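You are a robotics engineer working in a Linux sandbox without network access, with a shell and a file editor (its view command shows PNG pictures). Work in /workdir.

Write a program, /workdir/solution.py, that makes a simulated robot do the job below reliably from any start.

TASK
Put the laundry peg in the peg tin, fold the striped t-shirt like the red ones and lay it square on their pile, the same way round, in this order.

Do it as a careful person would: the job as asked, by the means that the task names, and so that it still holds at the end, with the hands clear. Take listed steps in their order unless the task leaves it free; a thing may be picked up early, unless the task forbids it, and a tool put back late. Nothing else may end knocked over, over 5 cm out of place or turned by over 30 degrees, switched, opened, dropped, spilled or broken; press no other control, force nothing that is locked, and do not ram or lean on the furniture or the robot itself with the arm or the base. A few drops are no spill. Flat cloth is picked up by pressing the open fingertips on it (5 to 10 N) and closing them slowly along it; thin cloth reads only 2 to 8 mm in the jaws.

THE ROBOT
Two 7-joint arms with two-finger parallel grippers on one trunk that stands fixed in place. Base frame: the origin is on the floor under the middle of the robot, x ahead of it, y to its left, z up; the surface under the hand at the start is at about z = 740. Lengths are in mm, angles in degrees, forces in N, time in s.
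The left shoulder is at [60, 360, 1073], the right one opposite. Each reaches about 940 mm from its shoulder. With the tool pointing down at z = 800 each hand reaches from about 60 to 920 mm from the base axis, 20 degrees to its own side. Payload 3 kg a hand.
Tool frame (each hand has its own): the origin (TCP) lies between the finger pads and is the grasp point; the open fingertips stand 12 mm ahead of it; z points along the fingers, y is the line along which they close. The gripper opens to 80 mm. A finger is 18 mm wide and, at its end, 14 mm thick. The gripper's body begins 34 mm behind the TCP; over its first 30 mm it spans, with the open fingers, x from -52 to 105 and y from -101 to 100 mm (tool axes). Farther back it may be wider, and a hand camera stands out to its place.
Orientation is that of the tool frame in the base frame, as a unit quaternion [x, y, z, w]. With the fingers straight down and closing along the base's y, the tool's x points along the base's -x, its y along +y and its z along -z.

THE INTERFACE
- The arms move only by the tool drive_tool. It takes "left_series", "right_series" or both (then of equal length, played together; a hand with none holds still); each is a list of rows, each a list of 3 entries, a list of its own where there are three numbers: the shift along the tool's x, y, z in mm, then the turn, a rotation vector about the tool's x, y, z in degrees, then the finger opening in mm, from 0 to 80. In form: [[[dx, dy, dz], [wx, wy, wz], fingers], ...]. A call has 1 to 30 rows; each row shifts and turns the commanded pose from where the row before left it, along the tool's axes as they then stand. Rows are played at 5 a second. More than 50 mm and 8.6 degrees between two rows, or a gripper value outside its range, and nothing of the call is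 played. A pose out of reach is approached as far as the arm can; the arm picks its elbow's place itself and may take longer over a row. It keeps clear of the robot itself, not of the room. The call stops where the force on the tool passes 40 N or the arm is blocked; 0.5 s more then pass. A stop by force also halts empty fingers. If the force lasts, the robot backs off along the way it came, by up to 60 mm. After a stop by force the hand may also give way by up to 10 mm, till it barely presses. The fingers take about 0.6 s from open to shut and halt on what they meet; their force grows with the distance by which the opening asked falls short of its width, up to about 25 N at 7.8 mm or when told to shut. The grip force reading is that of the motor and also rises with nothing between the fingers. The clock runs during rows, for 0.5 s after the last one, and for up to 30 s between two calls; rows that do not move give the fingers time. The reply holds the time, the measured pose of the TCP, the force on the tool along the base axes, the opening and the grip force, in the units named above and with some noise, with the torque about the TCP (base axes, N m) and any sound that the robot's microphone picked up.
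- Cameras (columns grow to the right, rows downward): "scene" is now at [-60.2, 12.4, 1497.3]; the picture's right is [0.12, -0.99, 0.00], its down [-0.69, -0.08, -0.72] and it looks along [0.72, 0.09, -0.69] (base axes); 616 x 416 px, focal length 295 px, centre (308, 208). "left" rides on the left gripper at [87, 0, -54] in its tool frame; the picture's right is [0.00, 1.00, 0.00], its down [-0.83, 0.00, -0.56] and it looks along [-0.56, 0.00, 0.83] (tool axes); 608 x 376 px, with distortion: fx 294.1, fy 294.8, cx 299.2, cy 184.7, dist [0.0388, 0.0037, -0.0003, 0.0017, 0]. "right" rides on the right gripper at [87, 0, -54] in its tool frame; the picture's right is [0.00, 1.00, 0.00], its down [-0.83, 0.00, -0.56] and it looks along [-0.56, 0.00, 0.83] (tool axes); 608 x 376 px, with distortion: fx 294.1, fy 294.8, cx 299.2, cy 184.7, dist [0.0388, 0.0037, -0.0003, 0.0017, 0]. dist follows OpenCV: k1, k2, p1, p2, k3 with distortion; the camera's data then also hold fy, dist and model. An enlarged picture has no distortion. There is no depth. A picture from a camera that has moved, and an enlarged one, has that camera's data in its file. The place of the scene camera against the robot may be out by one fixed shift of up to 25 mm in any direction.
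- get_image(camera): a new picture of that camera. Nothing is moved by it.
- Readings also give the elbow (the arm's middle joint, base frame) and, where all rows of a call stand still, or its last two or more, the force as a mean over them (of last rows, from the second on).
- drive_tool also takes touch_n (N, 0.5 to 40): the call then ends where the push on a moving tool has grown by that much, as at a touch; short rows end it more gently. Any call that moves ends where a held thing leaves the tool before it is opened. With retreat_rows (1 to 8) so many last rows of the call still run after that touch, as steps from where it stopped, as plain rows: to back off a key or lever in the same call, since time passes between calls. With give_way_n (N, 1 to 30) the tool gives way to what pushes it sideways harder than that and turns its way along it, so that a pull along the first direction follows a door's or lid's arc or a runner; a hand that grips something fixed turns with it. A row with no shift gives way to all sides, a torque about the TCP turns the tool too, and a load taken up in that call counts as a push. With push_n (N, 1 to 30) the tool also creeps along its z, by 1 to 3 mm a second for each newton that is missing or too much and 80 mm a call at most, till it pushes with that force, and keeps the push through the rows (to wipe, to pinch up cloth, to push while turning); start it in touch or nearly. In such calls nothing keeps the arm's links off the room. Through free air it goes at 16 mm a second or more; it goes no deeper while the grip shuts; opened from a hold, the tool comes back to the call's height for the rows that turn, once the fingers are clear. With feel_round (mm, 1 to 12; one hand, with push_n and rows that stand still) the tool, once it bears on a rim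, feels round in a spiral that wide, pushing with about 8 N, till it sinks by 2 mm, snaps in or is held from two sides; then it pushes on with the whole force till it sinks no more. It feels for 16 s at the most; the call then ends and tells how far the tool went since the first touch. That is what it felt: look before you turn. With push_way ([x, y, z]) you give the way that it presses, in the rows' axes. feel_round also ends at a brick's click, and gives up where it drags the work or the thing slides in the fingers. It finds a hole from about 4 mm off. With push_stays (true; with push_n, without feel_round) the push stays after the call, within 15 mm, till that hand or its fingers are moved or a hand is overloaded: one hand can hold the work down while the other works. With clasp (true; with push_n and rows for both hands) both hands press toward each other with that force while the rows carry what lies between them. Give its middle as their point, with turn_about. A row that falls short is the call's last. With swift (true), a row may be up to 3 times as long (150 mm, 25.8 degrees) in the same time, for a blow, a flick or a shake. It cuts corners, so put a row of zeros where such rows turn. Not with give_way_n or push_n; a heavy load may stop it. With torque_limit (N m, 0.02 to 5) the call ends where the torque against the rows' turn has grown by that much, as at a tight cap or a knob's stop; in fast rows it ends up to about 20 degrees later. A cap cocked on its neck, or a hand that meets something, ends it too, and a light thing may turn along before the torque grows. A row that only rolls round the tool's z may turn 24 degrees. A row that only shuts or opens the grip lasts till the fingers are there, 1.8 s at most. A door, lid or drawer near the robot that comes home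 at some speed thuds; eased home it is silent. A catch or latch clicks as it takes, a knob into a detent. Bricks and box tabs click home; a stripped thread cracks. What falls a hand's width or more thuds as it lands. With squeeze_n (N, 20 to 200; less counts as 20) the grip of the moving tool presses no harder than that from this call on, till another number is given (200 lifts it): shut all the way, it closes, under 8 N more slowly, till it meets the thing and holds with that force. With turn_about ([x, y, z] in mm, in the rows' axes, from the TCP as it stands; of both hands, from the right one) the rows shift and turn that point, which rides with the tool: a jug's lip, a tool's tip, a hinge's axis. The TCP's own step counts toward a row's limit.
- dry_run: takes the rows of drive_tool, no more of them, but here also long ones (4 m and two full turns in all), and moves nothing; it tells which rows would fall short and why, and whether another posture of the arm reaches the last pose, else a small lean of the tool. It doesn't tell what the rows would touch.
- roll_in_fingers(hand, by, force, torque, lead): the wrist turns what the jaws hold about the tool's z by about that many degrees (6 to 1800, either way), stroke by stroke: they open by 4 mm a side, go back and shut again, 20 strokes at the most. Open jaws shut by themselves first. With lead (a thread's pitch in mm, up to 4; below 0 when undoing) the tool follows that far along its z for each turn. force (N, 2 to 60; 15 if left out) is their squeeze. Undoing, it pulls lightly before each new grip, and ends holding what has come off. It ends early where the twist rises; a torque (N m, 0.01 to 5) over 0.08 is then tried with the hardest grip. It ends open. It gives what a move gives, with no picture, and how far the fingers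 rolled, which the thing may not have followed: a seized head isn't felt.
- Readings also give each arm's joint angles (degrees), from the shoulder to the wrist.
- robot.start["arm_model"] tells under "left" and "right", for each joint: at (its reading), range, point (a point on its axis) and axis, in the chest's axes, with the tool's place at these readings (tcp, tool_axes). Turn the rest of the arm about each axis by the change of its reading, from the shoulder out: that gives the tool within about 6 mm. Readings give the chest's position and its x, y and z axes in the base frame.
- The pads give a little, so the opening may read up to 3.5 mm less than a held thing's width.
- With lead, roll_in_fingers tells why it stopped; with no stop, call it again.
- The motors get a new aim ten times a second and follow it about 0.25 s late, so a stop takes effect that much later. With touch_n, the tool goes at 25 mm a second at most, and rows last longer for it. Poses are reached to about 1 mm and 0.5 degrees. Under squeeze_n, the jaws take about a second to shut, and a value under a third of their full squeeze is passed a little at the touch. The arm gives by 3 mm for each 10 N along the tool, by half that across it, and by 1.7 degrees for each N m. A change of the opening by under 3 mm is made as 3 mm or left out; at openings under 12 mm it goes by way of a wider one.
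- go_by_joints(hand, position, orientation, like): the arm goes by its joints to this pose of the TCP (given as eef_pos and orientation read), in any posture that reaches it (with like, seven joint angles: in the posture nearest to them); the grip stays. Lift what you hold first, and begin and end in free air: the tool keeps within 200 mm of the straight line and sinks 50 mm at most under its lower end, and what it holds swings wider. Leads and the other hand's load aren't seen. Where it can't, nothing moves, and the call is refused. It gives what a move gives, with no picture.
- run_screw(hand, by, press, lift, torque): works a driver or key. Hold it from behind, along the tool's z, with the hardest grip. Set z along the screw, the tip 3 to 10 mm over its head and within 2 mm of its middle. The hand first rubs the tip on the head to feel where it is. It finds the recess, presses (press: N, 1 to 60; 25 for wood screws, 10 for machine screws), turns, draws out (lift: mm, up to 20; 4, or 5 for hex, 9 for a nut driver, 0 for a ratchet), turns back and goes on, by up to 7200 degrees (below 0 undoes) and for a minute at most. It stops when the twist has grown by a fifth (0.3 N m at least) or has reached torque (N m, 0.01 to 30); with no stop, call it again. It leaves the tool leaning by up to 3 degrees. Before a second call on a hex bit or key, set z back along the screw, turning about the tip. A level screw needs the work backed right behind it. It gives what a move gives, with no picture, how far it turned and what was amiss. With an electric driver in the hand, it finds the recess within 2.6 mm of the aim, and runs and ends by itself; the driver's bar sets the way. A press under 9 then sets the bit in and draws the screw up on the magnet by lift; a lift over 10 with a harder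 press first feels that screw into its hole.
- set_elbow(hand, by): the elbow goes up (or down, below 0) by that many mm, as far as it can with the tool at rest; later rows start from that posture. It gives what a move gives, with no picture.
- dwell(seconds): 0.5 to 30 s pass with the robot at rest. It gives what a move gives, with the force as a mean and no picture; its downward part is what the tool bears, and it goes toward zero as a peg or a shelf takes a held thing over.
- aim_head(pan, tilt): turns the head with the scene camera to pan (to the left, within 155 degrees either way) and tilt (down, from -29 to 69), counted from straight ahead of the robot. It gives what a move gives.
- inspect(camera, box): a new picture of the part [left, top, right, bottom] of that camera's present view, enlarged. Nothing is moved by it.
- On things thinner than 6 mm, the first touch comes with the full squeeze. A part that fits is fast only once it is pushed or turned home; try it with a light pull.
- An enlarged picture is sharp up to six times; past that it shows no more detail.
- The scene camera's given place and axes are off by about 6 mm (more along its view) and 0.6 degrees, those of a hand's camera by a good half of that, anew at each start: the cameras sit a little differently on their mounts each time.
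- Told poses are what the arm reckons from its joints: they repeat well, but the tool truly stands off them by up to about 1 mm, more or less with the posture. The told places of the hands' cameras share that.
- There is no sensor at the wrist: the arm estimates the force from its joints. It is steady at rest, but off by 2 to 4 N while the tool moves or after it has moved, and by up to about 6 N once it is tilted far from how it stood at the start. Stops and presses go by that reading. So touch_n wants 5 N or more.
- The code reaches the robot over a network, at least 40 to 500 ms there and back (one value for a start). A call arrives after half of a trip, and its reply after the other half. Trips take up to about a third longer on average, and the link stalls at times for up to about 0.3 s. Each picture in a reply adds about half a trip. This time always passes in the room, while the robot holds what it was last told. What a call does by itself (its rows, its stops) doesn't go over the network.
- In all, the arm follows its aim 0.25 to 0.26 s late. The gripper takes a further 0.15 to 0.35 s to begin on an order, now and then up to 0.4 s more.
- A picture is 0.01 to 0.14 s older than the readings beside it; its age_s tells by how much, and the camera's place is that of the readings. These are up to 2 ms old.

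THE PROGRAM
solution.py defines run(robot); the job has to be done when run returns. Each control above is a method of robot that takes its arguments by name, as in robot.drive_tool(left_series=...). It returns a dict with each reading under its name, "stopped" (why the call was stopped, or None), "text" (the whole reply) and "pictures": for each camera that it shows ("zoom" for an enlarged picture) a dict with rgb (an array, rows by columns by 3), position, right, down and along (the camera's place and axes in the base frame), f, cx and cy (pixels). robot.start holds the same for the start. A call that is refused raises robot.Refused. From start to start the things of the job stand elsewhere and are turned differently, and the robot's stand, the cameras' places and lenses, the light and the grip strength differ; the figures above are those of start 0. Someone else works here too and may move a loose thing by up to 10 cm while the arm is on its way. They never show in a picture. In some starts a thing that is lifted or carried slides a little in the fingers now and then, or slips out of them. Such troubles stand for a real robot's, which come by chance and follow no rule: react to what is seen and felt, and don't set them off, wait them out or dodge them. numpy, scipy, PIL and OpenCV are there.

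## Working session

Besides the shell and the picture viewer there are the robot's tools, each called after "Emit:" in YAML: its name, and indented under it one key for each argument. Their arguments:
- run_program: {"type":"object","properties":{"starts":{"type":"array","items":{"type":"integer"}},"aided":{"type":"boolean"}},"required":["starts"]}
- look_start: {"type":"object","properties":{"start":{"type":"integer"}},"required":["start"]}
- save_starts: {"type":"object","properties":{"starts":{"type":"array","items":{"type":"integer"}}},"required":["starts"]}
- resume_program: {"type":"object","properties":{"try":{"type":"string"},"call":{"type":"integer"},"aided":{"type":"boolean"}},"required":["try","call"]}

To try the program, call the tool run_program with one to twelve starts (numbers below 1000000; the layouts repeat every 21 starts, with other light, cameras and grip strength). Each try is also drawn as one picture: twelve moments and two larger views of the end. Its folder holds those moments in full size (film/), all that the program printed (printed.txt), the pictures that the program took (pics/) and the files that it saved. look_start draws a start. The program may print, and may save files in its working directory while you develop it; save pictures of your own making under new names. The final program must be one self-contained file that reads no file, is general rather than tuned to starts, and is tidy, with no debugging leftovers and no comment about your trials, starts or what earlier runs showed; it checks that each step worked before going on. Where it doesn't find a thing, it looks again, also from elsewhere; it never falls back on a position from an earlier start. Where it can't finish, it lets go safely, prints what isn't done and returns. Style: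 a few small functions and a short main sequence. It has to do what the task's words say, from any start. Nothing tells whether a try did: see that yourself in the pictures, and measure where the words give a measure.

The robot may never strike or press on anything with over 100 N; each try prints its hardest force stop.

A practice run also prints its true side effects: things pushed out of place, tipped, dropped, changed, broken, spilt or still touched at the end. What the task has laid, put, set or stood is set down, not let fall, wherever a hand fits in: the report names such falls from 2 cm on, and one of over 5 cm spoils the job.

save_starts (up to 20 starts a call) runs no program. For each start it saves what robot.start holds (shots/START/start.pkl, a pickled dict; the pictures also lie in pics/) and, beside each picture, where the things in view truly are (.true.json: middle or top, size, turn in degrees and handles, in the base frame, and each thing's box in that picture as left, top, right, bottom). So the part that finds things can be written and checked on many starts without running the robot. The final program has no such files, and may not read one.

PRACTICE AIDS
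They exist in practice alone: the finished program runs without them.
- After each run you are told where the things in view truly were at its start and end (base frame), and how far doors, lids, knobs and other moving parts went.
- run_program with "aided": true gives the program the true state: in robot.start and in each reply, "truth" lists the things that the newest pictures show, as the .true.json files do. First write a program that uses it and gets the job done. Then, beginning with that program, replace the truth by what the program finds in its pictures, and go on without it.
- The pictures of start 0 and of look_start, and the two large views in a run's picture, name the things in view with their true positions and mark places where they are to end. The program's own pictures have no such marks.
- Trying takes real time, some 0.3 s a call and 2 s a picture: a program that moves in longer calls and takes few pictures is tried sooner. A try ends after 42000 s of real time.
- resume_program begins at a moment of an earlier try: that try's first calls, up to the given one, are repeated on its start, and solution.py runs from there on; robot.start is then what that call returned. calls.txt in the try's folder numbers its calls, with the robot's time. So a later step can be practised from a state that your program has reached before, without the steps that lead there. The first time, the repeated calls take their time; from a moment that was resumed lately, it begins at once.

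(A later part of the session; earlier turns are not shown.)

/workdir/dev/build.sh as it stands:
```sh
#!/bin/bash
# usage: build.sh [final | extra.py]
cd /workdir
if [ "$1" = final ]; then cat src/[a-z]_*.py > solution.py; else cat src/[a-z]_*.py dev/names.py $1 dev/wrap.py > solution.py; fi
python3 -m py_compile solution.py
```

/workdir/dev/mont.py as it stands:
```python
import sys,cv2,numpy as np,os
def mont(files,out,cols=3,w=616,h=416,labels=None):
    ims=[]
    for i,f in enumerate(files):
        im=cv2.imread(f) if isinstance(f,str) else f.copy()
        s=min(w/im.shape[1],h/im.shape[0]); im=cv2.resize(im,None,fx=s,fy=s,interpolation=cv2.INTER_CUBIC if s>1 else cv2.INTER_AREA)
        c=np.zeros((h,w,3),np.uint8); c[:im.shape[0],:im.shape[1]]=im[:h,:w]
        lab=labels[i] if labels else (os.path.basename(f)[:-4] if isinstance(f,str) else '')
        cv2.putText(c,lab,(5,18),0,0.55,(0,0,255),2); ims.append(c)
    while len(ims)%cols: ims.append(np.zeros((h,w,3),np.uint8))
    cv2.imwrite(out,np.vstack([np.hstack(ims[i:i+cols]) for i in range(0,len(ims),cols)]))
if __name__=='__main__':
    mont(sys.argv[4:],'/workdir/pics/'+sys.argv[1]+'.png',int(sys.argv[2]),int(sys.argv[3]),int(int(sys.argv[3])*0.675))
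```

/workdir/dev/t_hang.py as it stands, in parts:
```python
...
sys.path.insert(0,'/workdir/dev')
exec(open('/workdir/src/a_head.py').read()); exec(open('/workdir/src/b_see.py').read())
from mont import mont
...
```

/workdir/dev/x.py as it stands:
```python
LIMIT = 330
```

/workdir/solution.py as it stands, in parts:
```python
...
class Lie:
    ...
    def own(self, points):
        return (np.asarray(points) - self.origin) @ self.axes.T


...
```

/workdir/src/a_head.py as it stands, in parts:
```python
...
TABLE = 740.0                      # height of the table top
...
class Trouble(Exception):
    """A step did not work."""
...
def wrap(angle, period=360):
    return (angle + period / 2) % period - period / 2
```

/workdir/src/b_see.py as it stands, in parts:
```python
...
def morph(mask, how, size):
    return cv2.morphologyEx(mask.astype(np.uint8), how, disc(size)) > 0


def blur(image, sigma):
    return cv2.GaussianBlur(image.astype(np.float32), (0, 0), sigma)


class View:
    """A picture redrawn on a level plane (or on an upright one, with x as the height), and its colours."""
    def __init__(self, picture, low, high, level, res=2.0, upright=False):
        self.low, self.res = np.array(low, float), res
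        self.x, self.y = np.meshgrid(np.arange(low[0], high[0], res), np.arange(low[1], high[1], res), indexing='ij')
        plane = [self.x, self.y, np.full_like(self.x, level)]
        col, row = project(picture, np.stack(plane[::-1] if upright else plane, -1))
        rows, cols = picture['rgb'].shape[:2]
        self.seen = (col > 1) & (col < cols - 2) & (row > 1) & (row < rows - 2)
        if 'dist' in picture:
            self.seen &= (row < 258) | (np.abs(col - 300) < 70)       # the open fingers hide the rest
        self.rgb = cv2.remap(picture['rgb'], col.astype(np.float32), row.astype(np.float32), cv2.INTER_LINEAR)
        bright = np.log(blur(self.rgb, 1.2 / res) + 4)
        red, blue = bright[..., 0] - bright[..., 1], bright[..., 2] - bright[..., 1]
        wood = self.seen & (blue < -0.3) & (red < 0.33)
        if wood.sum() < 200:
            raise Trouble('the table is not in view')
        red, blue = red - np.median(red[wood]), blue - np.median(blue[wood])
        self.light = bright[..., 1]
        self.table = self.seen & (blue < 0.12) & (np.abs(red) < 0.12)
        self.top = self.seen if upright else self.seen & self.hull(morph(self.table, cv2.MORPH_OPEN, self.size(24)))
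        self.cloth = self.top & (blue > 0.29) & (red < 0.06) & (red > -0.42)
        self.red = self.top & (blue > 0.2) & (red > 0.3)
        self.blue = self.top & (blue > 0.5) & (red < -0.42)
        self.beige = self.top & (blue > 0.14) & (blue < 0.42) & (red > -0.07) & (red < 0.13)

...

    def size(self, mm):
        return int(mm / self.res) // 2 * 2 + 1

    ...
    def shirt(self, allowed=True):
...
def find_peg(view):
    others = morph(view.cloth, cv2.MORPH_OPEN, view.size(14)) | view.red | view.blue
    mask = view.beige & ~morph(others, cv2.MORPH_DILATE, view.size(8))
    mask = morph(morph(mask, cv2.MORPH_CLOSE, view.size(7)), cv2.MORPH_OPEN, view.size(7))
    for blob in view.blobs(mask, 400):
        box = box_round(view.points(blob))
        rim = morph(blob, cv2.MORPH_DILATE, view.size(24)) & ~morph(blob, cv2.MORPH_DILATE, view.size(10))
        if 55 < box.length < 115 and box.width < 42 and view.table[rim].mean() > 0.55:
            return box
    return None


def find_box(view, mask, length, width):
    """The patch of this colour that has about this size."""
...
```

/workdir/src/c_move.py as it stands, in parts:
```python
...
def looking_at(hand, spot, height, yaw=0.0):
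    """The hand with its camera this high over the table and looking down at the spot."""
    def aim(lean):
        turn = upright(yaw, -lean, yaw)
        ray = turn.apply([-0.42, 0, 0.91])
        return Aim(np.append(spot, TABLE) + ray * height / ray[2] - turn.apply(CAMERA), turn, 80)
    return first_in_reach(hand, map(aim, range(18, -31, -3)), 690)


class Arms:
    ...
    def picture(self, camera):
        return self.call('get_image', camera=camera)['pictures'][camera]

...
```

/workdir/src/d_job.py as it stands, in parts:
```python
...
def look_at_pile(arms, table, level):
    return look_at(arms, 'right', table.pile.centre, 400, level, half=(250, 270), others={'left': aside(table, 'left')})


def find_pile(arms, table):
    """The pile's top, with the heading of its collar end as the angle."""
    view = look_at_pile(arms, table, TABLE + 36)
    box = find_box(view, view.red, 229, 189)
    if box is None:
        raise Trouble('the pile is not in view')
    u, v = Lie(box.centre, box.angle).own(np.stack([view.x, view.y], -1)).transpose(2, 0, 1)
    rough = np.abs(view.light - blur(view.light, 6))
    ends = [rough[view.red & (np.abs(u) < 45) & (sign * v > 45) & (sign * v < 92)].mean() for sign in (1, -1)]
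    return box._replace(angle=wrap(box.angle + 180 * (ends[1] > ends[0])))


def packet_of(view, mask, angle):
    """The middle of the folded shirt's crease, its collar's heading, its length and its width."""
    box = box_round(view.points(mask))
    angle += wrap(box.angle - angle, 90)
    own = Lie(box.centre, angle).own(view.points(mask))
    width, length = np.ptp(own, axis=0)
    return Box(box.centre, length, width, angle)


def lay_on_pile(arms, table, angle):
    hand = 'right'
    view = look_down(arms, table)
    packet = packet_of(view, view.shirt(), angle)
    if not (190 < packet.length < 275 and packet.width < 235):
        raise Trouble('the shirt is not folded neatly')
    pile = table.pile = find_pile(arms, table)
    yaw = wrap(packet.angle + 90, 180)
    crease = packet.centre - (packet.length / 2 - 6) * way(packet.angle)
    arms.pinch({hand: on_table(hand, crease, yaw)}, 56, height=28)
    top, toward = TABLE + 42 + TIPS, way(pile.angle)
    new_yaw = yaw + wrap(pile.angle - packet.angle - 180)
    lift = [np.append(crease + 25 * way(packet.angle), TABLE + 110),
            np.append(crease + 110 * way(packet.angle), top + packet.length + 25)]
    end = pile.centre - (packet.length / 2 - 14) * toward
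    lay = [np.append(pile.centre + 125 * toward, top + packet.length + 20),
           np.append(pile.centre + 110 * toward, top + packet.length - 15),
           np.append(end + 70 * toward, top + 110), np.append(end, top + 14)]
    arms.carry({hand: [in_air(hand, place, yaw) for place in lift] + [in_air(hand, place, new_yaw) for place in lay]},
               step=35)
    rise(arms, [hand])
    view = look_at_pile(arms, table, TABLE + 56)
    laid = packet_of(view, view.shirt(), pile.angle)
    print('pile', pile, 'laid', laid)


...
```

```bash
cd /workdir && cat > dev/fake.py <<'EOF'
"""Kinematic stand-in with painted pictures: catches plain bugs, checks reach and clearance."""
import pickle,sys,json,os,numpy as np,cv2,inspect
from scipy.spatial.transform import Rotation as Rot
N=int(sys.argv[1])
os.makedirs(f'/tmp/f_start{N}',exist_ok=True); os.chdir(f'/tmp/f_start{N}')
G={'__name__':'s'}; exec(compile(open('/workdir/solution.py').read(),'/workdir/solution.py','exec'),G)
Lie,OUT,way=G['Lie'],G['OUTLINE'],G['way']
def inside(P,poly):
    poly=np.array(poly,float); m=np.zeros(P.shape[:-1],bool)
    for a,b in zip(poly,np.roll(poly,1,0)):
        m^=((a[1]>P[...,1])!=(b[1]>P[...,1]))&(P[...,0]<(b[0]-a[0])*(P[...,1]-a[1])/(b[1]-a[1]+1e-9)+a[0])
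    return m
def rect(l,w): return [(-w/2,-l/2),(w/2,-l/2),(w/2,l/2),(-w/2,l/2)]
class Fake:
    class Refused(Exception): pass
    def __init__(s,n):
        s.start=pickle.load(open(f'/workdir/shots/{n}/start.pkl','rb'))
        T=json.load(open(f'/workdir/shots/{n}/pics/000_scene.true.json'))['things']
        s.st=dict(s.start); s.cams=dict(s.start['pictures']); s.count={}
        g=lambda k,d: np.array(([t['centre'][:2] for t in T if t['name'].startswith(k)] or [d])[0],float)
        s.heap=g('striped',0); s.tin=g('peg tin',(740,150)); s.pile=g('folded',(780,s.tin[1]-730)); s.peg=g('laundry',0); s.edge=s.tin[0]-226
        s.pegheld=None; s.worst={}
    def where(s): return [f.function for f in inspect.stack(0)]
    def drive_tool(s,**kw):
        W=[w for w in s.where() if w in G['TRACE_STEPS'].split()]; w=W[0] if W else '-'
        for h in('left','right'):
            rows=kw.get(h+'_series')
            if not rows: continue
            assert len(rows)<=30; n=len(rows)
            p=np.array(s.st[h+'_eef_pos']);R=Rot.from_quat(s.st[h+'_orientation'])
            if 'touch_n' in kw and w=='hang_taut': rows=rows[:5]
            for d,r,g in rows:
                k=3 if kw.get('swift') else 1
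                assert np.linalg.norm(d)<=50*k and np.linalg.norm(r)<=8.6*k and 0<=g<=80,(d,r,g)
                p=p+R.apply(d);R=R*Rot.from_rotvec(r,degrees=True)
                low=min((p+R.apply([x,y,-34]))[2] for x in(-52,105) for y in(-100,100))
                a=s.worst.setdefault(w,[0,9999]); a[0]=max(a[0],G['stretch'](h,G['Aim'](p,R))); a[1]=min(a[1],low)
            if 'push_n' in kw: p[2]=757
            if 'pick_peg' in W and g==0: s.pegheld=h
            if s.pegheld==h: s.peg=p[:2].copy()
            if s.pegheld==h and g>0: s.pegheld=None
            s.st[h+'_eef_pos']=p.round(1).tolist();s.st[h+'_orientation']=R.as_quat().tolist();s.st[h+'_width']=max(g,3)
        s.st['time_s']=round(s.st['time_s']+n*0.2+0.7,1); s.st['pictures']={}
        return dict(s.st)
    def paint(s,c):
        H,Wd=c['rgb'].shape[:2]; u,v=np.meshgrid((np.arange(Wd)-c['cx'])/c['f'],(np.arange(H)-c['cy'])/c['f'])
        d=u[...,None]*c['right']+v[...,None]*c['down']+np.array(c['along']); o=np.array(c['position'])
        at=lambda z:(o+d*((z-o[2])/np.minimum(d[...,2:],-1e-3)))[...,:2]
        im=np.zeros((H,Wd,3),np.uint8); im[:]=(110,75,60); P=at(740)
        im[(P[...,0]>s.edge)&(P[...,0]<1300)&(P[...,1]<s.tin[1]+290)&(P[...,1]>s.tin[1]-1100)]=(170,148,70)
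        im[inside(Lie(s.tin,0).own(at(773)),rect(125,85))]=(30,70,110)
        O=Lie(s.pile,15).own(at(776)); im[inside(O,rect(229,189))]=(150,70,66); im[np.abs(np.hypot(O[...,0],O[...,1]-110)-45)<3]=(110,50,46)
        if not s.pegheld: im[inside(Lie(s.peg,20).own(at(752)),rect(80,14))]=(200,172,118)
        W=s.where(); w=[x for x in W if x in G['TRACE_STEPS'].split()]; w=w[0] if w else '-'; k=s.count[w]=s.count.get(w,0)+1
        def cloth(Q,poly,heart=False,yoke=325):
            m=inside(Q,poly); im[m]=(170,170,165); im[m&(Q[...,1]%24<9)&(Q[...,1]<yoke)]=(80,84,100)
            if heart: im[np.hypot(Q[...,0]-50,Q[...,1]-280)<13]=(190,80,75)
        L,R=(np.array(s.st[h+'_eef_pos']) for h in('left','right')); yc=s.tin[1]-330; c_=1 if yc>0 else -1; P=at(745)
        flat=lambda x:Lie((s.edge+x,yc-220*c_),90*c_+3)
        if w=='trail':
            A=L if s.st['left_width']<10 else R; sg=np.sign(A[1]-yc); l=200 if k==1 else 420
            cloth(Lie(A[:2],-90*sg).own(P),[(0,0),(70,l-70),(0,l),(-70,l-70)],yoke=999)
        elif w=='hang_taut':
            X=o+d*((L[0]-o[0])/d[...,:1]); Q=np.stack([X[...,2]-L[2],X[...,1]-yc],-1)
            m=inside(Q,[(0,-200),(0,200),(-300,-60*c_)]); im[m]=(170,170,165); im[m&((Q@way(45 if k==1 else 90))%24<9)]=(80,84,100)
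        elif w=='take_trailing_corner': cloth(Lie((830,yc),180).own(P),[(-200,0),(200,0),(0,260)])
        elif w=='fold_sides' and k==2: cloth(flat(75).own(P),OUT,True)
        elif w=='fold_sides' and k>=3: Q=flat(104).own(P); Q[Q[...,0]*flat(0).far<-92]=9999; cloth(Q,OUT)
        elif w=='fold_in_half': cloth(flat(104).own(P),[(-92,0),(92,0),(92,430),(-92,430)])
        elif w=='lay_on_pile' and k==1: cloth(flat(104).own(P),[(-92,205),(92,205),(92,435),(-92,435)],yoke=420)
        elif w=='lay_on_pile': cloth(Lie(s.pile-320*way(15),15).own(at(796)),[(-92,205),(92,205),(92,435),(-92,435)],True)
        else: Q=Lie(s.heap,40).own(at(760)); cloth(Q,[110*way(a) for a in range(0,360,40)])
        return dict(c,rgb=cv2.GaussianBlur(im,(0,0),0.7))
    def get_image(s,camera):
        c=dict(s.cams[camera])
        if camera!='scene':
            R=Rot.from_quat(s.st[camera+'_orientation']); c['dist']=[0]*5
            c.update(position=s.st[camera+'_eef_pos']+R.apply([87,0,-54]),right=R.apply([0,1,0]),down=R.apply([-.829,0,-.559]),along=R.apply([-.559,0,.829]))
        s.st['time_s']+=0.3
        return dict(s.st,pictures={camera:s.paint(c) if camera!='scene' else c})
    def inspect(s,camera,box):
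        c=dict(s.cams[camera]); assert box[2]>box[0] and box[3]>box[1]
        return dict(s.st,pictures={'zoom':s.paint(c)})
    def __getattr__(s,k): return lambda **kw: dict(s.st)
F=Fake(N); G['run'](F)
print({k:(round(a),round(b)) for k,(a,b) in F.worst.items() if a>712 or b<752})
EOF
python3 dev/fake.py 0; cut -c1-170 /tmp/f_start0/log.txt | head -150
```

```text
peg: the peg is not where it was
peg: the peg is not where it was
peg: the peg is not where it was
peg: the peg is not where it was
peg: the peg is not where it was
peg: the peg is not where it was
peg: the peg is not where it was
Not done: the peg is not in the tin
sim time 75.3
{}
#1 t1.9 r0 swift L[380, 520, 1100] F[0, 0, 0] w80.0 g0 R[380, -520, 1100] F[0, 0, 0] w80.0 g0 
  view v01_
< find_box ([760.0, 408.7],125.00,82.50,0.00)
< find_box ([799.7, -347.9],262.76,194.05,15.07)
< find_edge 502.50
#4 t4.3 r0 swift L[608, 34, 1207] F[0, 0, 0] w80.0 g0 R[470, -436, 1020] F[0, 0, 0] w80.0 g0 
  view v02_
< find_edge 515.50
> put_peg_in_tin . .
  > seek_peg . .
    #6 t6.7 r0 swift L[380, 520, 1100] F[0, 0, 0] w80.0 g0 R[380, -520, 1100] F[0, 0, 0] w80.0 g0 
      view v03_seek_peg
    < find_peg ([619.0, -130.6],78.35,17.33,19.44)
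  < seek_peg ([619.0, -130.6],78.35,17.33,19.44)
  > pick_peg . . left ([619.0, -130.6],78.35,17.33,19.44)
    #9 t9.5 r1 swift L[627, -128, 959] F[0, 0, 0] w80.0 g0 R[470, -436, 1020] F[0, 0, 0] w80.0 g0 
      view v04_pick_peg
    < find_peg ([622.0, -130.7],80.48,15.38,19.98)
    #11 t11.1 r1 swift L[644, -123, 847] F[0, 0, 0] w80.0 g0 R[470, -436, 1020] F[0, 0, 0] w80.0 g0 
      view v05_pick_peg
    !  pick_peg the peg is not where it was
  > let_go . .
    #13 t12.7 r1 L[644, -123, 907] F[0, 0, 0] w80.0 g0 R[470, -436, 1080] F[0, 0, 0] w80.0 g0 
    #14 t15.0 r1 swift L[470, 464, 1020] F[0, 0, 0] w80.0 g0 R[470, -436, 1020] F[0, 0, 0] w80.0 g0 
  > seek_peg . .
    #15 t16.5 r1 swift L[380, 520, 1100] F[0, 0, 0] w80.0 g0 R[380, -520, 1100] F[0, 0, 0] w80.0 g0 
      view v06_seek_peg
    < find_peg ([619.0, -130.6],78.35,17.33,19.44)
  < seek_peg ([619.0, -130.6],78.35,17.33,19.44)
  > pick_peg . . left ([619.0, -130.6],78.35,17.33,19.44)
    #18 t19.3 r1 swift L[627, -128, 959] F[0, 0, 0] w80.0 g0 R[470, -436, 1020] F[0, 0, 0] w80.0 g0 
      view v07_pick_peg
    < find_peg ([622.0, -130.7],80.48,15.38,19.98)
    #20 t20.9 r1 swift L[644, -123, 847] F[0, 0, 0] w80.0 g0 R[470, -436, 1020] F[0, 0, 0] w80.0 g0 
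      view v08_pick_peg
    !  pick_peg the peg is not where it was
  > let_go . .
    #22 t22.5 r1 L[644, -123, 907] F[0, 0, 0] w80.0 g0 R[470, -436, 1080] F[0, 0, 0] w80.0 g0 
    #23 t24.8 r1 swift L[470, 464, 1020] F[0, 0, 0] w80.0 g0 R[470, -436, 1020] F[0, 0, 0] w80.0 g0 
  > seek_peg . .
    #24 t26.3 r1 swift L[380, 520, 1100] F[0, 0, 0] w80.0 g0 R[380, -520, 1100] F[0, 0, 0] w80.0 g0 
      view v09_seek_peg
    < find_peg ([619.0, -130.6],78.35,17.33,19.44)
  < seek_peg ([619.0, -130.6],78.35,17.33,19.44)
  > pick_peg . . left ([619.0, -130.6],78.35,17.33,19.44)
    #27 t29.1 r1 swift L[627, -128, 959] F[0, 0, 0] w80.0 g0 R[470, -436, 1020] F[0, 0, 0] w80.0 g0 
      view v10_pick_peg
    < find_peg ([622.0, -130.7],80.48,15.38,19.98)
    #29 t30.7 r2 swift L[644, -123, 847] F[0, 0, 0] w80.0 g0 R[470, -436, 1020] F[0, 0, 0] w80.0 g0 
      view v11_pick_peg
    !  pick_peg the peg is not where it was
  > let_go . .
    #31 t32.3 r2 L[644, -123, 907] F[0, 0, 0] w80.0 g0 R[470, -436, 1080] F[0, 0, 0] w80.0 g0 
    #32 t34.6 r2 swift L[470, 464, 1020] F[0, 0, 0] w80.0 g0 R[470, -436, 1020] F[0, 0, 0] w80.0 g0 
  > seek_peg . .
    #33 t36.1 r2 swift L[380, 520, 1100] F[0, 0, 0] w80.0 g0 R[380, -520, 1100] F[0, 0, 0] w80.0 g0 
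      view v12_seek_peg
    < find_peg ([619.0, -130.6],78.35,17.33,19.44)
  < seek_peg ([619.0, -130.6],78.35,17.33,19.44)
  > pick_peg . . left ([619.0, -130.6],78.35,17.33,19.44)
    #36 t38.9 r2 swift L[627, -128, 959] F[0, 0, 0] w80.0 g0 R[470, -436, 1020] F[0, 0, 0] w80.0 g0 
      view v13_pick_peg
    < find_peg ([622.0, -130.7],80.48,15.38,19.98)
    #38 t40.5 r2 swift L[644, -123, 847] F[0, 0, 0] w80.0 g0 R[470, -436, 1020] F[0, 0, 0] w80.0 g0 
      view v14_pick_peg
    !  pick_peg the peg is not where it was
  > let_go . .
    #40 t42.1 r2 L[644, -123, 907] F[0, 0, 0] w80.0 g0 R[470, -436, 1080] F[0, 0, 0] w80.0 g0 
    #41 t44.4 r2 swift L[470, 464, 1020] F[0, 0, 0] w80.0 g0 R[470, -436, 1020] F[0, 0, 0] w80.0 g0 
  > seek_peg . .
    #42 t45.9 r2 swift L[380, 520, 1100] F[0, 0, 0] w80.0 g0 R[380, -520, 1100] F[0, 0, 0] w80.0 g0 
      view v15_seek_peg
    < find_peg ([619.0, -130.6],78.35,17.33,19.44)
  < seek_peg ([619.0, -130.6],78.35,17.33,19.44)
  > pick_peg . . left ([619.0, -130.6],78.35,17.33,19.44)
    #45 t48.7 r2 swift L[627, -128, 959] F[0, 0, 0] w80.0 g0 R[470, -436, 1020] F[0, 0, 0] w80.0 g0 
      view v16_pick_peg
    < find_peg ([622.0, -130.7],80.48,15.38,19.98)
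    #47 t50.3 r2 swift L[644, -123, 847] F[0, 0, 0] w80.0 g0 R[470, -436, 1020] F[0, 0, 0] w80.0 g0 
      view v17_pick_peg
    !  pick_peg the peg is not where it was
  > let_go . .
    #49 t51.9 r3 L[644, -123, 907] F[0, 0, 0] w80.0 g0 R[470, -436, 1080] F[0, 0, 0] w80.0 g0 
    #50 t54.2 r3 swift L[470, 464, 1020] F[0, 0, 0] w80.0 g0 R[470, -436, 1020] F[0, 0, 0] w80.0 g0 
  > seek_peg . .
    #51 t55.7 r3 swift L[380, 520, 1100] F[0, 0, 0] w80.0 g0 R[380, -520, 1100] F[0, 0, 0] w80.0 g0 
      view v18_seek_peg
    < find_peg ([619.0, -130.6],78.35,17.33,19.44)
  < seek_peg ([619.0, -130.6],78.35,17.33,19.44)
  > pick_peg . . left ([619.0, -130.6],78.35,17.33,19.44)
    #54 t58.5 r3 swift L[627, -128, 959] F[0, 0, 0] w80.0 g0 R[470, -436, 1020] F[0, 0, 0] w80.0 g0 
      view v19_pick_peg
    < find_peg ([622.0, -130.7],80.48,15.38,19.98)
    #56 t60.1 r3 swift L[644, -123, 847] F[0, 0, 0] w80.0 g0 R[470, -436, 1020] F[0, 0, 0] w80.0 g0 
      view v20_pick_peg
    !  pick_peg the peg is not where it was
  > let_go . .
    #58 t61.7 r3 L[644, -123, 907] F[0, 0, 0] w80.0 g0 R[470, -436, 1080] F[0, 0, 0] w80.0 g0 
    #59 t64.0 r3 swift L[470, 464, 1020] F[0, 0, 0] w80.0 g0 R[470, -436, 1020] F[0, 0, 0] w80.0 g0 
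  > seek_peg . .
    #60 t65.5 r3 swift L[380, 520, 1100] F[0, 0, 0] w80.0 g0 R[380, -520, 1100] F[0, 0, 0] w80.0 g0 
      view v21_seek_peg
    < find_peg ([619.0, -130.6],78.35,17.33,19.44)
  < seek_peg ([619.0, -130.6],78.35,17.33,19.44)
  > pick_peg . . left ([619.0, -130.6],78.35,17.33,19.44)
    #63 t68.3 r3 swift L[627, -128, 959] F[0, 0, 0] w80.0 g0 R[470, -436, 1020] F[0, 0, 0] w80.0 g0 
      view v22_pick_peg
    < find_peg ([622.0, -130.7],80.48,15.38,19.98)
    #65 t69.9 r3 swift L[644, -123, 847] F[0, 0, 0] w80.0 g0 R[470, -436, 1020] F[0, 0, 0] w80.0 g0 
      view v23_pick_peg
    !  pick_peg the peg is not where it was
  > let_go . .
    #67 t71.5 r3 L[644, -123, 907] F[0, 0, 0] w80.0 g0 R[470, -436, 1080] F[0, 0, 0] w80.0 g0 
    #68 t73.8 r3 swift L[470, 464, 1020] F[0, 0, 0] w80.0 g0 R[470, -436, 1020] F[0, 0, 0] w80.0 g0 
  !  put_peg_in_tin the peg is not in the tin
#69 t75.3 r3 swift L[380, 520, 1100] F[0, 0, 0] w80.0 g0 R[380, -520, 1100] F[0, 0, 0] w80.0 g0 
```

```bash
cd /workdir && python3 - <<'EOF'
s=open('src/b_see.py').read()
s=s.replace("view.table[rim].mean() > 0.55","view.table[rim & view.top].mean() > 0.5")
open('src/b_see.py','w').write(s)
s=open('src/c_move.py').read()
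s=s.replace("map(aim, range(18, -31, -3))","map(aim, np.arange(min(15, (height - 170) / 20), -31, -3))")
s=s.replace("ray = turn.apply([-0.42, 0, 0.91])","ray = turn.apply([-0.40, 0, 0.92])")
open('src/c_move.py','w').write(s)
EOF
dev/build.sh dev/x.py; python3 dev/fake.py 0 | tail -8; grep -v "^ *#" /tmp/f_start0/log.txt | cut -c1-130 | grep -v view | sed -n 4,100p
```

```text
pile Box(centre=array([ 783.65631104, -335.37353516]), length=270.6708068847656, width=188.5384063720703, angle=np.float64(15.037816047668457)) laid Box(centre=array([ 763.34466553, -341.07293701]), length=np.float64(231.1535580199502), width=np.float64(185.39822827945198), angle=np.float64(15.068489074707031))
sim time 171.2
{}
< find_edge 517.50
> put_peg_in_tin . .
  > seek_peg . .
    < find_peg ([619.0, -130.6],78.35,17.33,19.44)
  < seek_peg ([619.0, -130.6],78.35,17.33,19.44)
  > pick_peg . . left ([619.0, -130.6],78.35,17.33,19.44)
    < find_peg ([622.2, -131.3],81.51,14.87,19.98)
    < find_peg ([622.0, -131.1],80.23,15.35,20.14)
  > bring_peg_to_tin . .
    < find_box ([740.2, 399.5],121.50,82.50,0.00)
    < find_box ([740.0, 400.0],121.50,81.00,0.00)
    > set_peg_down . left [740.0, 400.0] 744.00 -0.00
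  > peg_in_tin . .
    < find_box ([748.0, 400.0],135.00,90.00,0.00)
  < peg_in_tin True
> fold_sides . .
  < fit_shirt Lie([921.6, 129.3],220.2)
  > spread_out . . .
    > hold_two_corners . . .
      > pinch_heap . . .
      < pinch_heap (left,[793.5, 111.8])
      > trail . . left
      < trail ([651.8, 108.4],260.44)
      > trail . . left
      < trail ([651.8, -111.6],480.44)
    > hang_taut . .
    < hang_taut ([..],-0.01)
    > take_trailing_corner . . right 295.00
    > hang_taut . .
    < hang_taut ([..],-1.00)
    > lay_toward . Lie([592.5, 233.8],-90.0) {r:(215,438.70),l:(130,-8.70)}
  < fit_shirt Lie([588.3, -149.6],92.9)
  < share_seen 1.00
  < share_seen 1.00
  < near_fold ([71.3, 48.9],0.00)
  < shows_heart True
  > turn_over . . Lie([588.3, -149.6],92.9) True
    > pinch_far_side . Lie([588.3, -149.6],92.9)
    < pinch_far_side {l:(182.00,330.00),r:(138.00,22.00)}
    > lay_toward . Lie([621.5, -206.2],90.0) {l:(182.00,330.00),r:(138.00,22.00)}
    > fold_side . Lie([621.5, -206.2],90.0) {l:(182.00,330.00),r:(138.00,22.00)} -1.00 (90.00,90.00)
  < fit_shirt Lie([618.1, -149.8],93.0)
  < share_seen 1.00
  < share_seen 1.00
  < near_fold ([95.0, 81.5],2.57)
  > pinch_far_side . Lie([618.1, -149.8],93.0)
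  < pinch_far_side {l:(182.00,330.00),r:(138.00,22.00)}
  > fold_side . Lie([618.1, -149.8],93.0) {l:(182.00,330.00),r:(138.00,22.00)} 1.00 [85.0, 98.5]
> fold_in_half . .
  < strip_of (Lie([618.2, -150.6],92.9),([607.2, 64.9],431.62,185.84,-87.08))
< fold_in_half 92.92
> lay_on_pile . . 92.92
  < packet_of ([603.3, 169.5],232.78,182.36,92.73)
  > find_pile . .
    < find_box ([783.7, -335.4],270.67,188.54,15.04)
  < find_pile ([783.7, -335.4],270.67,188.54,15.04)
  < packet_of ([763.3, -341.1],231.15,185.40,15.07)
```

```bash
cd /workdir && for n in 1 3 5 6 8 12 13 15 19 20; do echo "== $n $(python3 dev/fake.py $n | grep -v ^pile | tail -4 | cut -c1-250 | tr '\n' ' ')"; done
cat > dev/t_pile.py <<'EOF'
import sys,glob,pickle
sys.path.insert(0,'/workdir/dev')
exec(open('/workdir/src/a_head.py').read()); exec(open('/workdir/src/b_see.py').read())
from mont import mont
ims=[]
for f in ['004_start0/pile_topz','004_start0/pile_scene']+[f'006_start{k}/flat_top' for k in (0,3,4,11)]:
    d=pickle.load(open(f'/workdir/runs/{f}.pkl','rb')); p=dict(d[0]); p.pop('dist',None)
    try: view=View(p,(520,-650),(1020,-100),776,1.0)
    except Trouble as e: print(f,e); continue
    box=find_box(view,view.red,229,189); ims.append(view.rgb[::-1,::-1,::-1])
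    if box is None: continue
    u, v = Lie(box.centre, box.angle).own(np.stack([view.x, view.y], -1)).transpose(2, 0, 1)
    rough = np.abs(view.light - blur(view.light, 12))
    print(f,box,[rough[view.red & (np.abs(u) < 45) & (sign * v > 45) & (sign * v < 92)].mean() for sign in (1, -1)])
mont(ims,'/workdir/pics/a.png',3,550,500)
EOF
python3 dev/t_pile.py
```

```text
== 1 peg: the peg is not where it was Not done: the peg is not in the tin sim time 54.1 {} 
== 3 peg: the peg is not where it was Not done: the peg is not in the tin sim time 72.3 {} 
== 5 peg: the peg is not where it was Not done: the peg is not in the tin sim time 58.3 {} 
== 6 Not done: the peg is not in the tin sim time 155.1 {} 
== 8 peg: the peg is not where it was Not done: the peg is not in the tin sim time 79.8 {} 
== 12 peg: the peg is not where it was Not done: the peg is not in the tin sim time 66.5 {} 
== 13 peg: the peg is not where it was Not done: the peg is not in the tin sim time 69.6 {} 
== 15 peg: the peg is not where it was Not done: the peg is not in the tin sim time 79.0 {} 
== 19 sim time 170.0 {} 
== 20 sim time 169.8 {} 
004_start0/pile_topz Box(centre=array([ 755.10003662, -340.20004272]), length=221.81793212890625, width=182.0159149169922, angle=26.56505012512207) [np.float32(0.06032305), np.float32(0.02231821)]
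004_start0/pile_scene Box(centre=array([ 737.85961914, -335.21362305]), length=240.1160125732422, width=203.56484985351562, angle=25.037525177001953) [np.float32(0.029148072), np.float32(0.03654482)]
006_start0/flat_top Box(centre=array([ 757.13470459, -342.38519287]), length=225.92913818359375, width=210.12391662597656, angle=25.287967681884766) [np.float32(0.043127965), np.float32(0.01767507)]
006_start3/flat_top Box(centre=array([ 855.8538208 , -388.86322021]), length=250.0089569091797, width=192.2174530029297, angle=-29.054603576660156) [np.float32(0.032379966), np.float32(0.032823473)]
006_start4/flat_top Box(centre=array([ 682.49993896, -384.        ]), length=228.99996948242188, width=209.99996948242188, angle=0.0) [np.float32(0.042933617), np.float32(0.021654187)]
006_start11/flat_top Box(centre=array([ 750.3168335 , -399.15429688]), length=240.8780517578125, width=203.29246520996094, angle=-20.157615661621094) [np.float32(0.031453125), np.float32(0.021955142)]
```

View /workdir/pics/a.png

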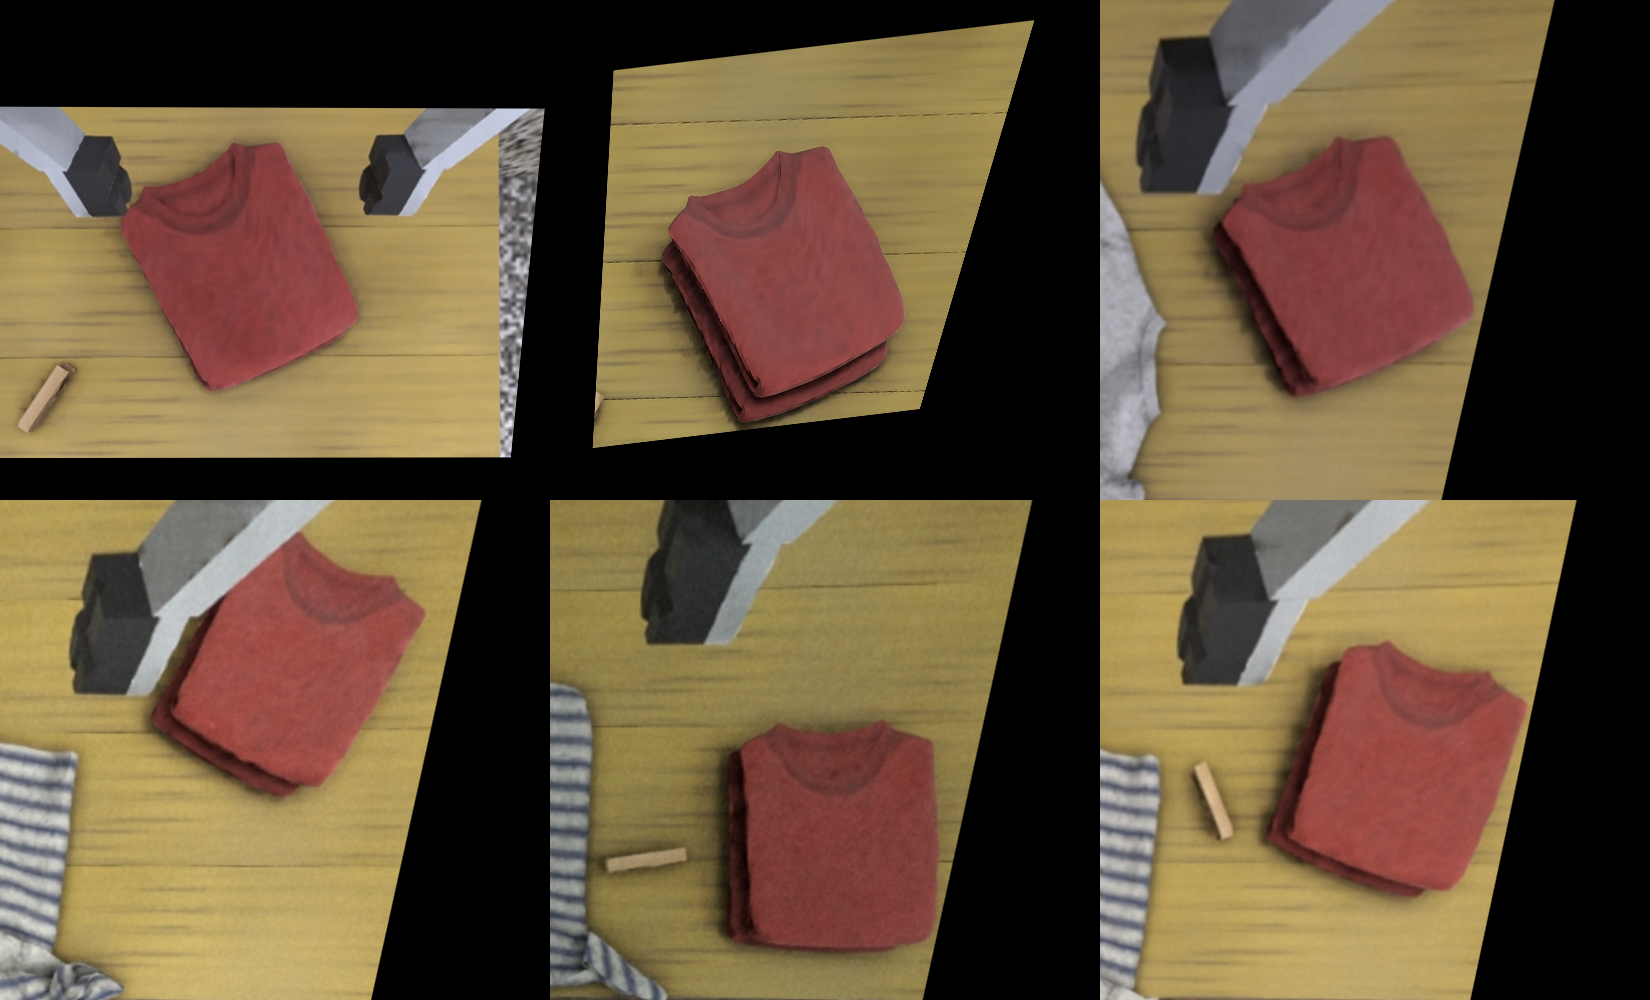

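```bash
cd /workdir && grep -v view /tmp/f_start3/log.txt | cut -c1-150 | sed -n 6,18p; python3 dev/mont.py a 3 500 /tmp/f_start3/v04*.png /tmp/f_start3/v05*.png /tmp/f_start1/v04*.png
```

```text
< find_edge 516.00
> put_peg_in_tin . .
  > seek_peg . .
    #6 t6.5 r0 swift L[380, 520, 1100] F[0, 0, 0] w80.0 g0 R[380, -520, 1100] F[0, 0, 0] w80.0 g0 
    < find_peg ([600.4, -81.4],82.23,17.78,20.22)
  < seek_peg ([600.4, -81.4],82.23,17.78,20.22)
  > pick_peg . . left ([600.4, -81.4],82.23,17.78,20.22)
    #9 t9.1 r0 swift L[590, -85, 967] F[0, 0, 0] w80.0 g0 R[470, -450, 1020] F[0, 0, 0] w80.0 g0 
    < find_peg ([604.2, -81.9],80.31,15.21,20.14)
    #11 t10.7 r1 swift L[616, -77, 856] F[0, 0, 0] w80.0 g0 R[470, -450, 1020] F[0, 0, 0] w80.0 g0 
    !  pick_peg the peg is not where it was
  > let_go . .
    #13 t12.3 r1 L[616, -77, 916] F[0, 0, 0] w80.0 g0 R[470, -450, 1080] F[0, 0, 0] w80.0 g0 
```

View /workdir/pics/a.png

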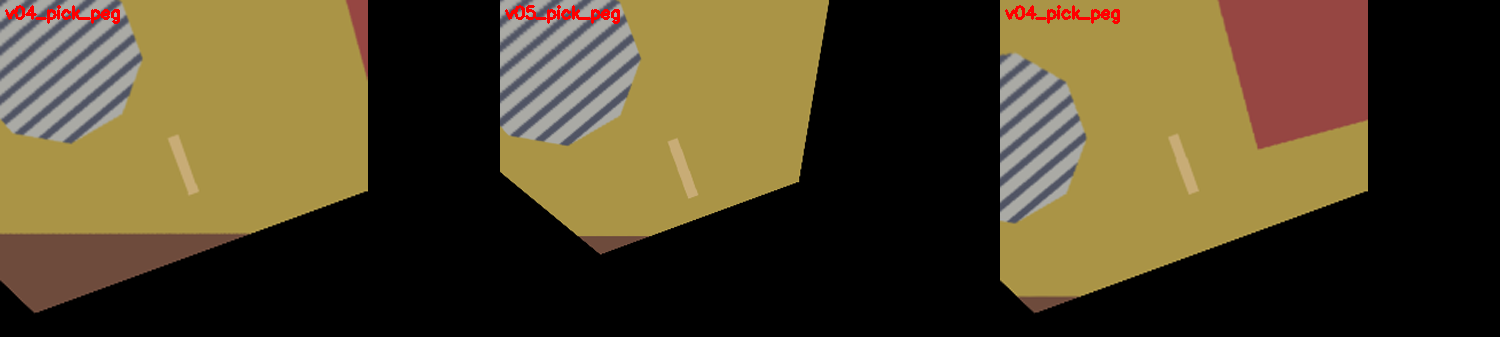

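```bash
cd /workdir && python3 - <<'EOF'
s=open('src/b_see.py').read()
s=s.replace("others = morph(view.cloth, cv2.MORPH_OPEN, view.size(14)) | view.red | view.blue","others = morph(view.cloth & ~view.beige, cv2.MORPH_OPEN, view.size(14)) | view.red | view.blue")
s=s.replace("        self.low, self.res = np.array(low, float), res\n","        self.low, self.res, self.level, self.eye = np.array(low, float), res, level, np.array(picture['position'])\n")
s=s.replace('''    def size(self, mm):''','''    def footprint(self, mask, below):
        """What is left of a thick thing's mask without its sides, which reach this far below the view's level."""
        gain = (self.eye[2] - self.level) / (self.eye[2] - self.level + below)
        return mask & self.at(mask, self.eye[:2] + gain * (np.stack([self.x, self.y], -1) - self.eye[:2]))

    def size(self, mm):''')
open('src/b_see.py','w').write(s)
s=open('src/d_job.py').read()
a=s.index("    view = look_at_pile(arms, table, TABLE + 36)"); b=s.index("def packet_of")
s=s[:a]+'''    view = look_at_pile(arms, table, TABLE + 34)
    box = find_box(view, view.footprint(view.red, 24), 229, 189)
    if box is None:
        raise Trouble('the pile is not in view')
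    u, v = Lie(box.centre, box.angle).own(np.stack([view.x, view.y], -1)).transpose(2, 0, 1)
    dark = np.maximum(0, blur(view.light, 7) - blur(view.light, 1))
    collar = [dark[(np.abs(u) < 40) & (np.abs(sign * v - 58) < 24)].mean()
              + 0.02 * np.mean(~view.red[(np.abs(u) < 30) & (np.abs(sign * v - box.length / 2 + 8) < 5)])
              for sign in (1, -1)]
    return box._replace(angle=wrap(box.angle + 180 * (collar[1] > collar[0])))


'''+s[b:]
s=s.replace("laid = packet_of(view, view.shirt(), pile.angle)","laid = packet_of(view, view.footprint(view.shirt(), 12), pile.angle)")
open('src/d_job.py','w').write(s)
s=open('dev/t_pile.py').read()
a=s.index("    box=find_box"); b=s.index("mont(ims")
s=s[:a].replace("776,1.0","774,2.0")+'''    box=find_box(view,view.footprint(view.red,24),229,189)
    u, v = Lie(box.centre, box.angle).own(np.stack([view.x, view.y], -1)).transpose(2, 0, 1)
    dark = np.maximum(0, blur(view.light, 7) - blur(view.light, 1))
    print(f,np.round(box.centre),np.round(box[1:]),[(round(float(dark[(np.abs(u) < 40) & (np.abs(sign * v - 58) < 24)].mean()),4),round(float(np.mean(~view.red[(np.abs(u) < 30) & (np.abs(sign * v - box.length / 2 + 8) < 5)])),2)) for sign in (1, -1)])
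'''
open('dev/t_pile.py','w').write(s)
s=open('dev/fake.py').read()
s=s.replace("im[np.abs(np.hypot(O[...,0],O[...,1]-110)-45)<3]","im[(np.abs(np.hypot(O[...,0],O[...,1]-110)-55)<5)&(O[...,1]<108)]")
open('dev/fake.py','w').write(s)
EOF
python3 dev/t_pile.py; dev/build.sh dev/x.py; for n in 1 3 5 8 12 13 15; do echo "== $n $(python3 dev/fake.py $n | grep -v ^pile | tail -4 | cut -c1-250 | tr '\n' ' ')"; done
```

```text
004_start0/pile_topz [ 755. -340.] [223. 183.  27.] [(0.0248, 0.64), (0.0131, 0.0)]
004_start0/pile_scene [ 751. -342.] [226. 185.  25.] [(0.0126, 0.76), (0.0068, 0.0)]
006_start0/flat_top [ 760. -350.] [226. 197.  25.] [(0.0204, 0.53), (0.0095, 0.0)]
006_start3/flat_top [ 861. -395.] [236. 189. -28.] [(0.0108, 0.91), (0.008, 0.0)]
006_start4/flat_top [ 683. -391.] [230. 198.   0.] [(0.0169, 0.62), (0.0105, 0.0)]
006_start11/flat_top [ 753. -406.] [233. 195. -20.] [(0.0114, 0.83), (0.007, 0.0)]
== 1 sim time 185.1 {} 
== 3 sim time 170.8 {} 
== 5 sim time 188.2 {'pinch_far_side': (703, 750)} 
== 8 sim time 184.5 {} 
== 12 sim time 184.5 {} 
== 13 sim time 187.1 {} 
== 15 sim time 186.1 {} 
```

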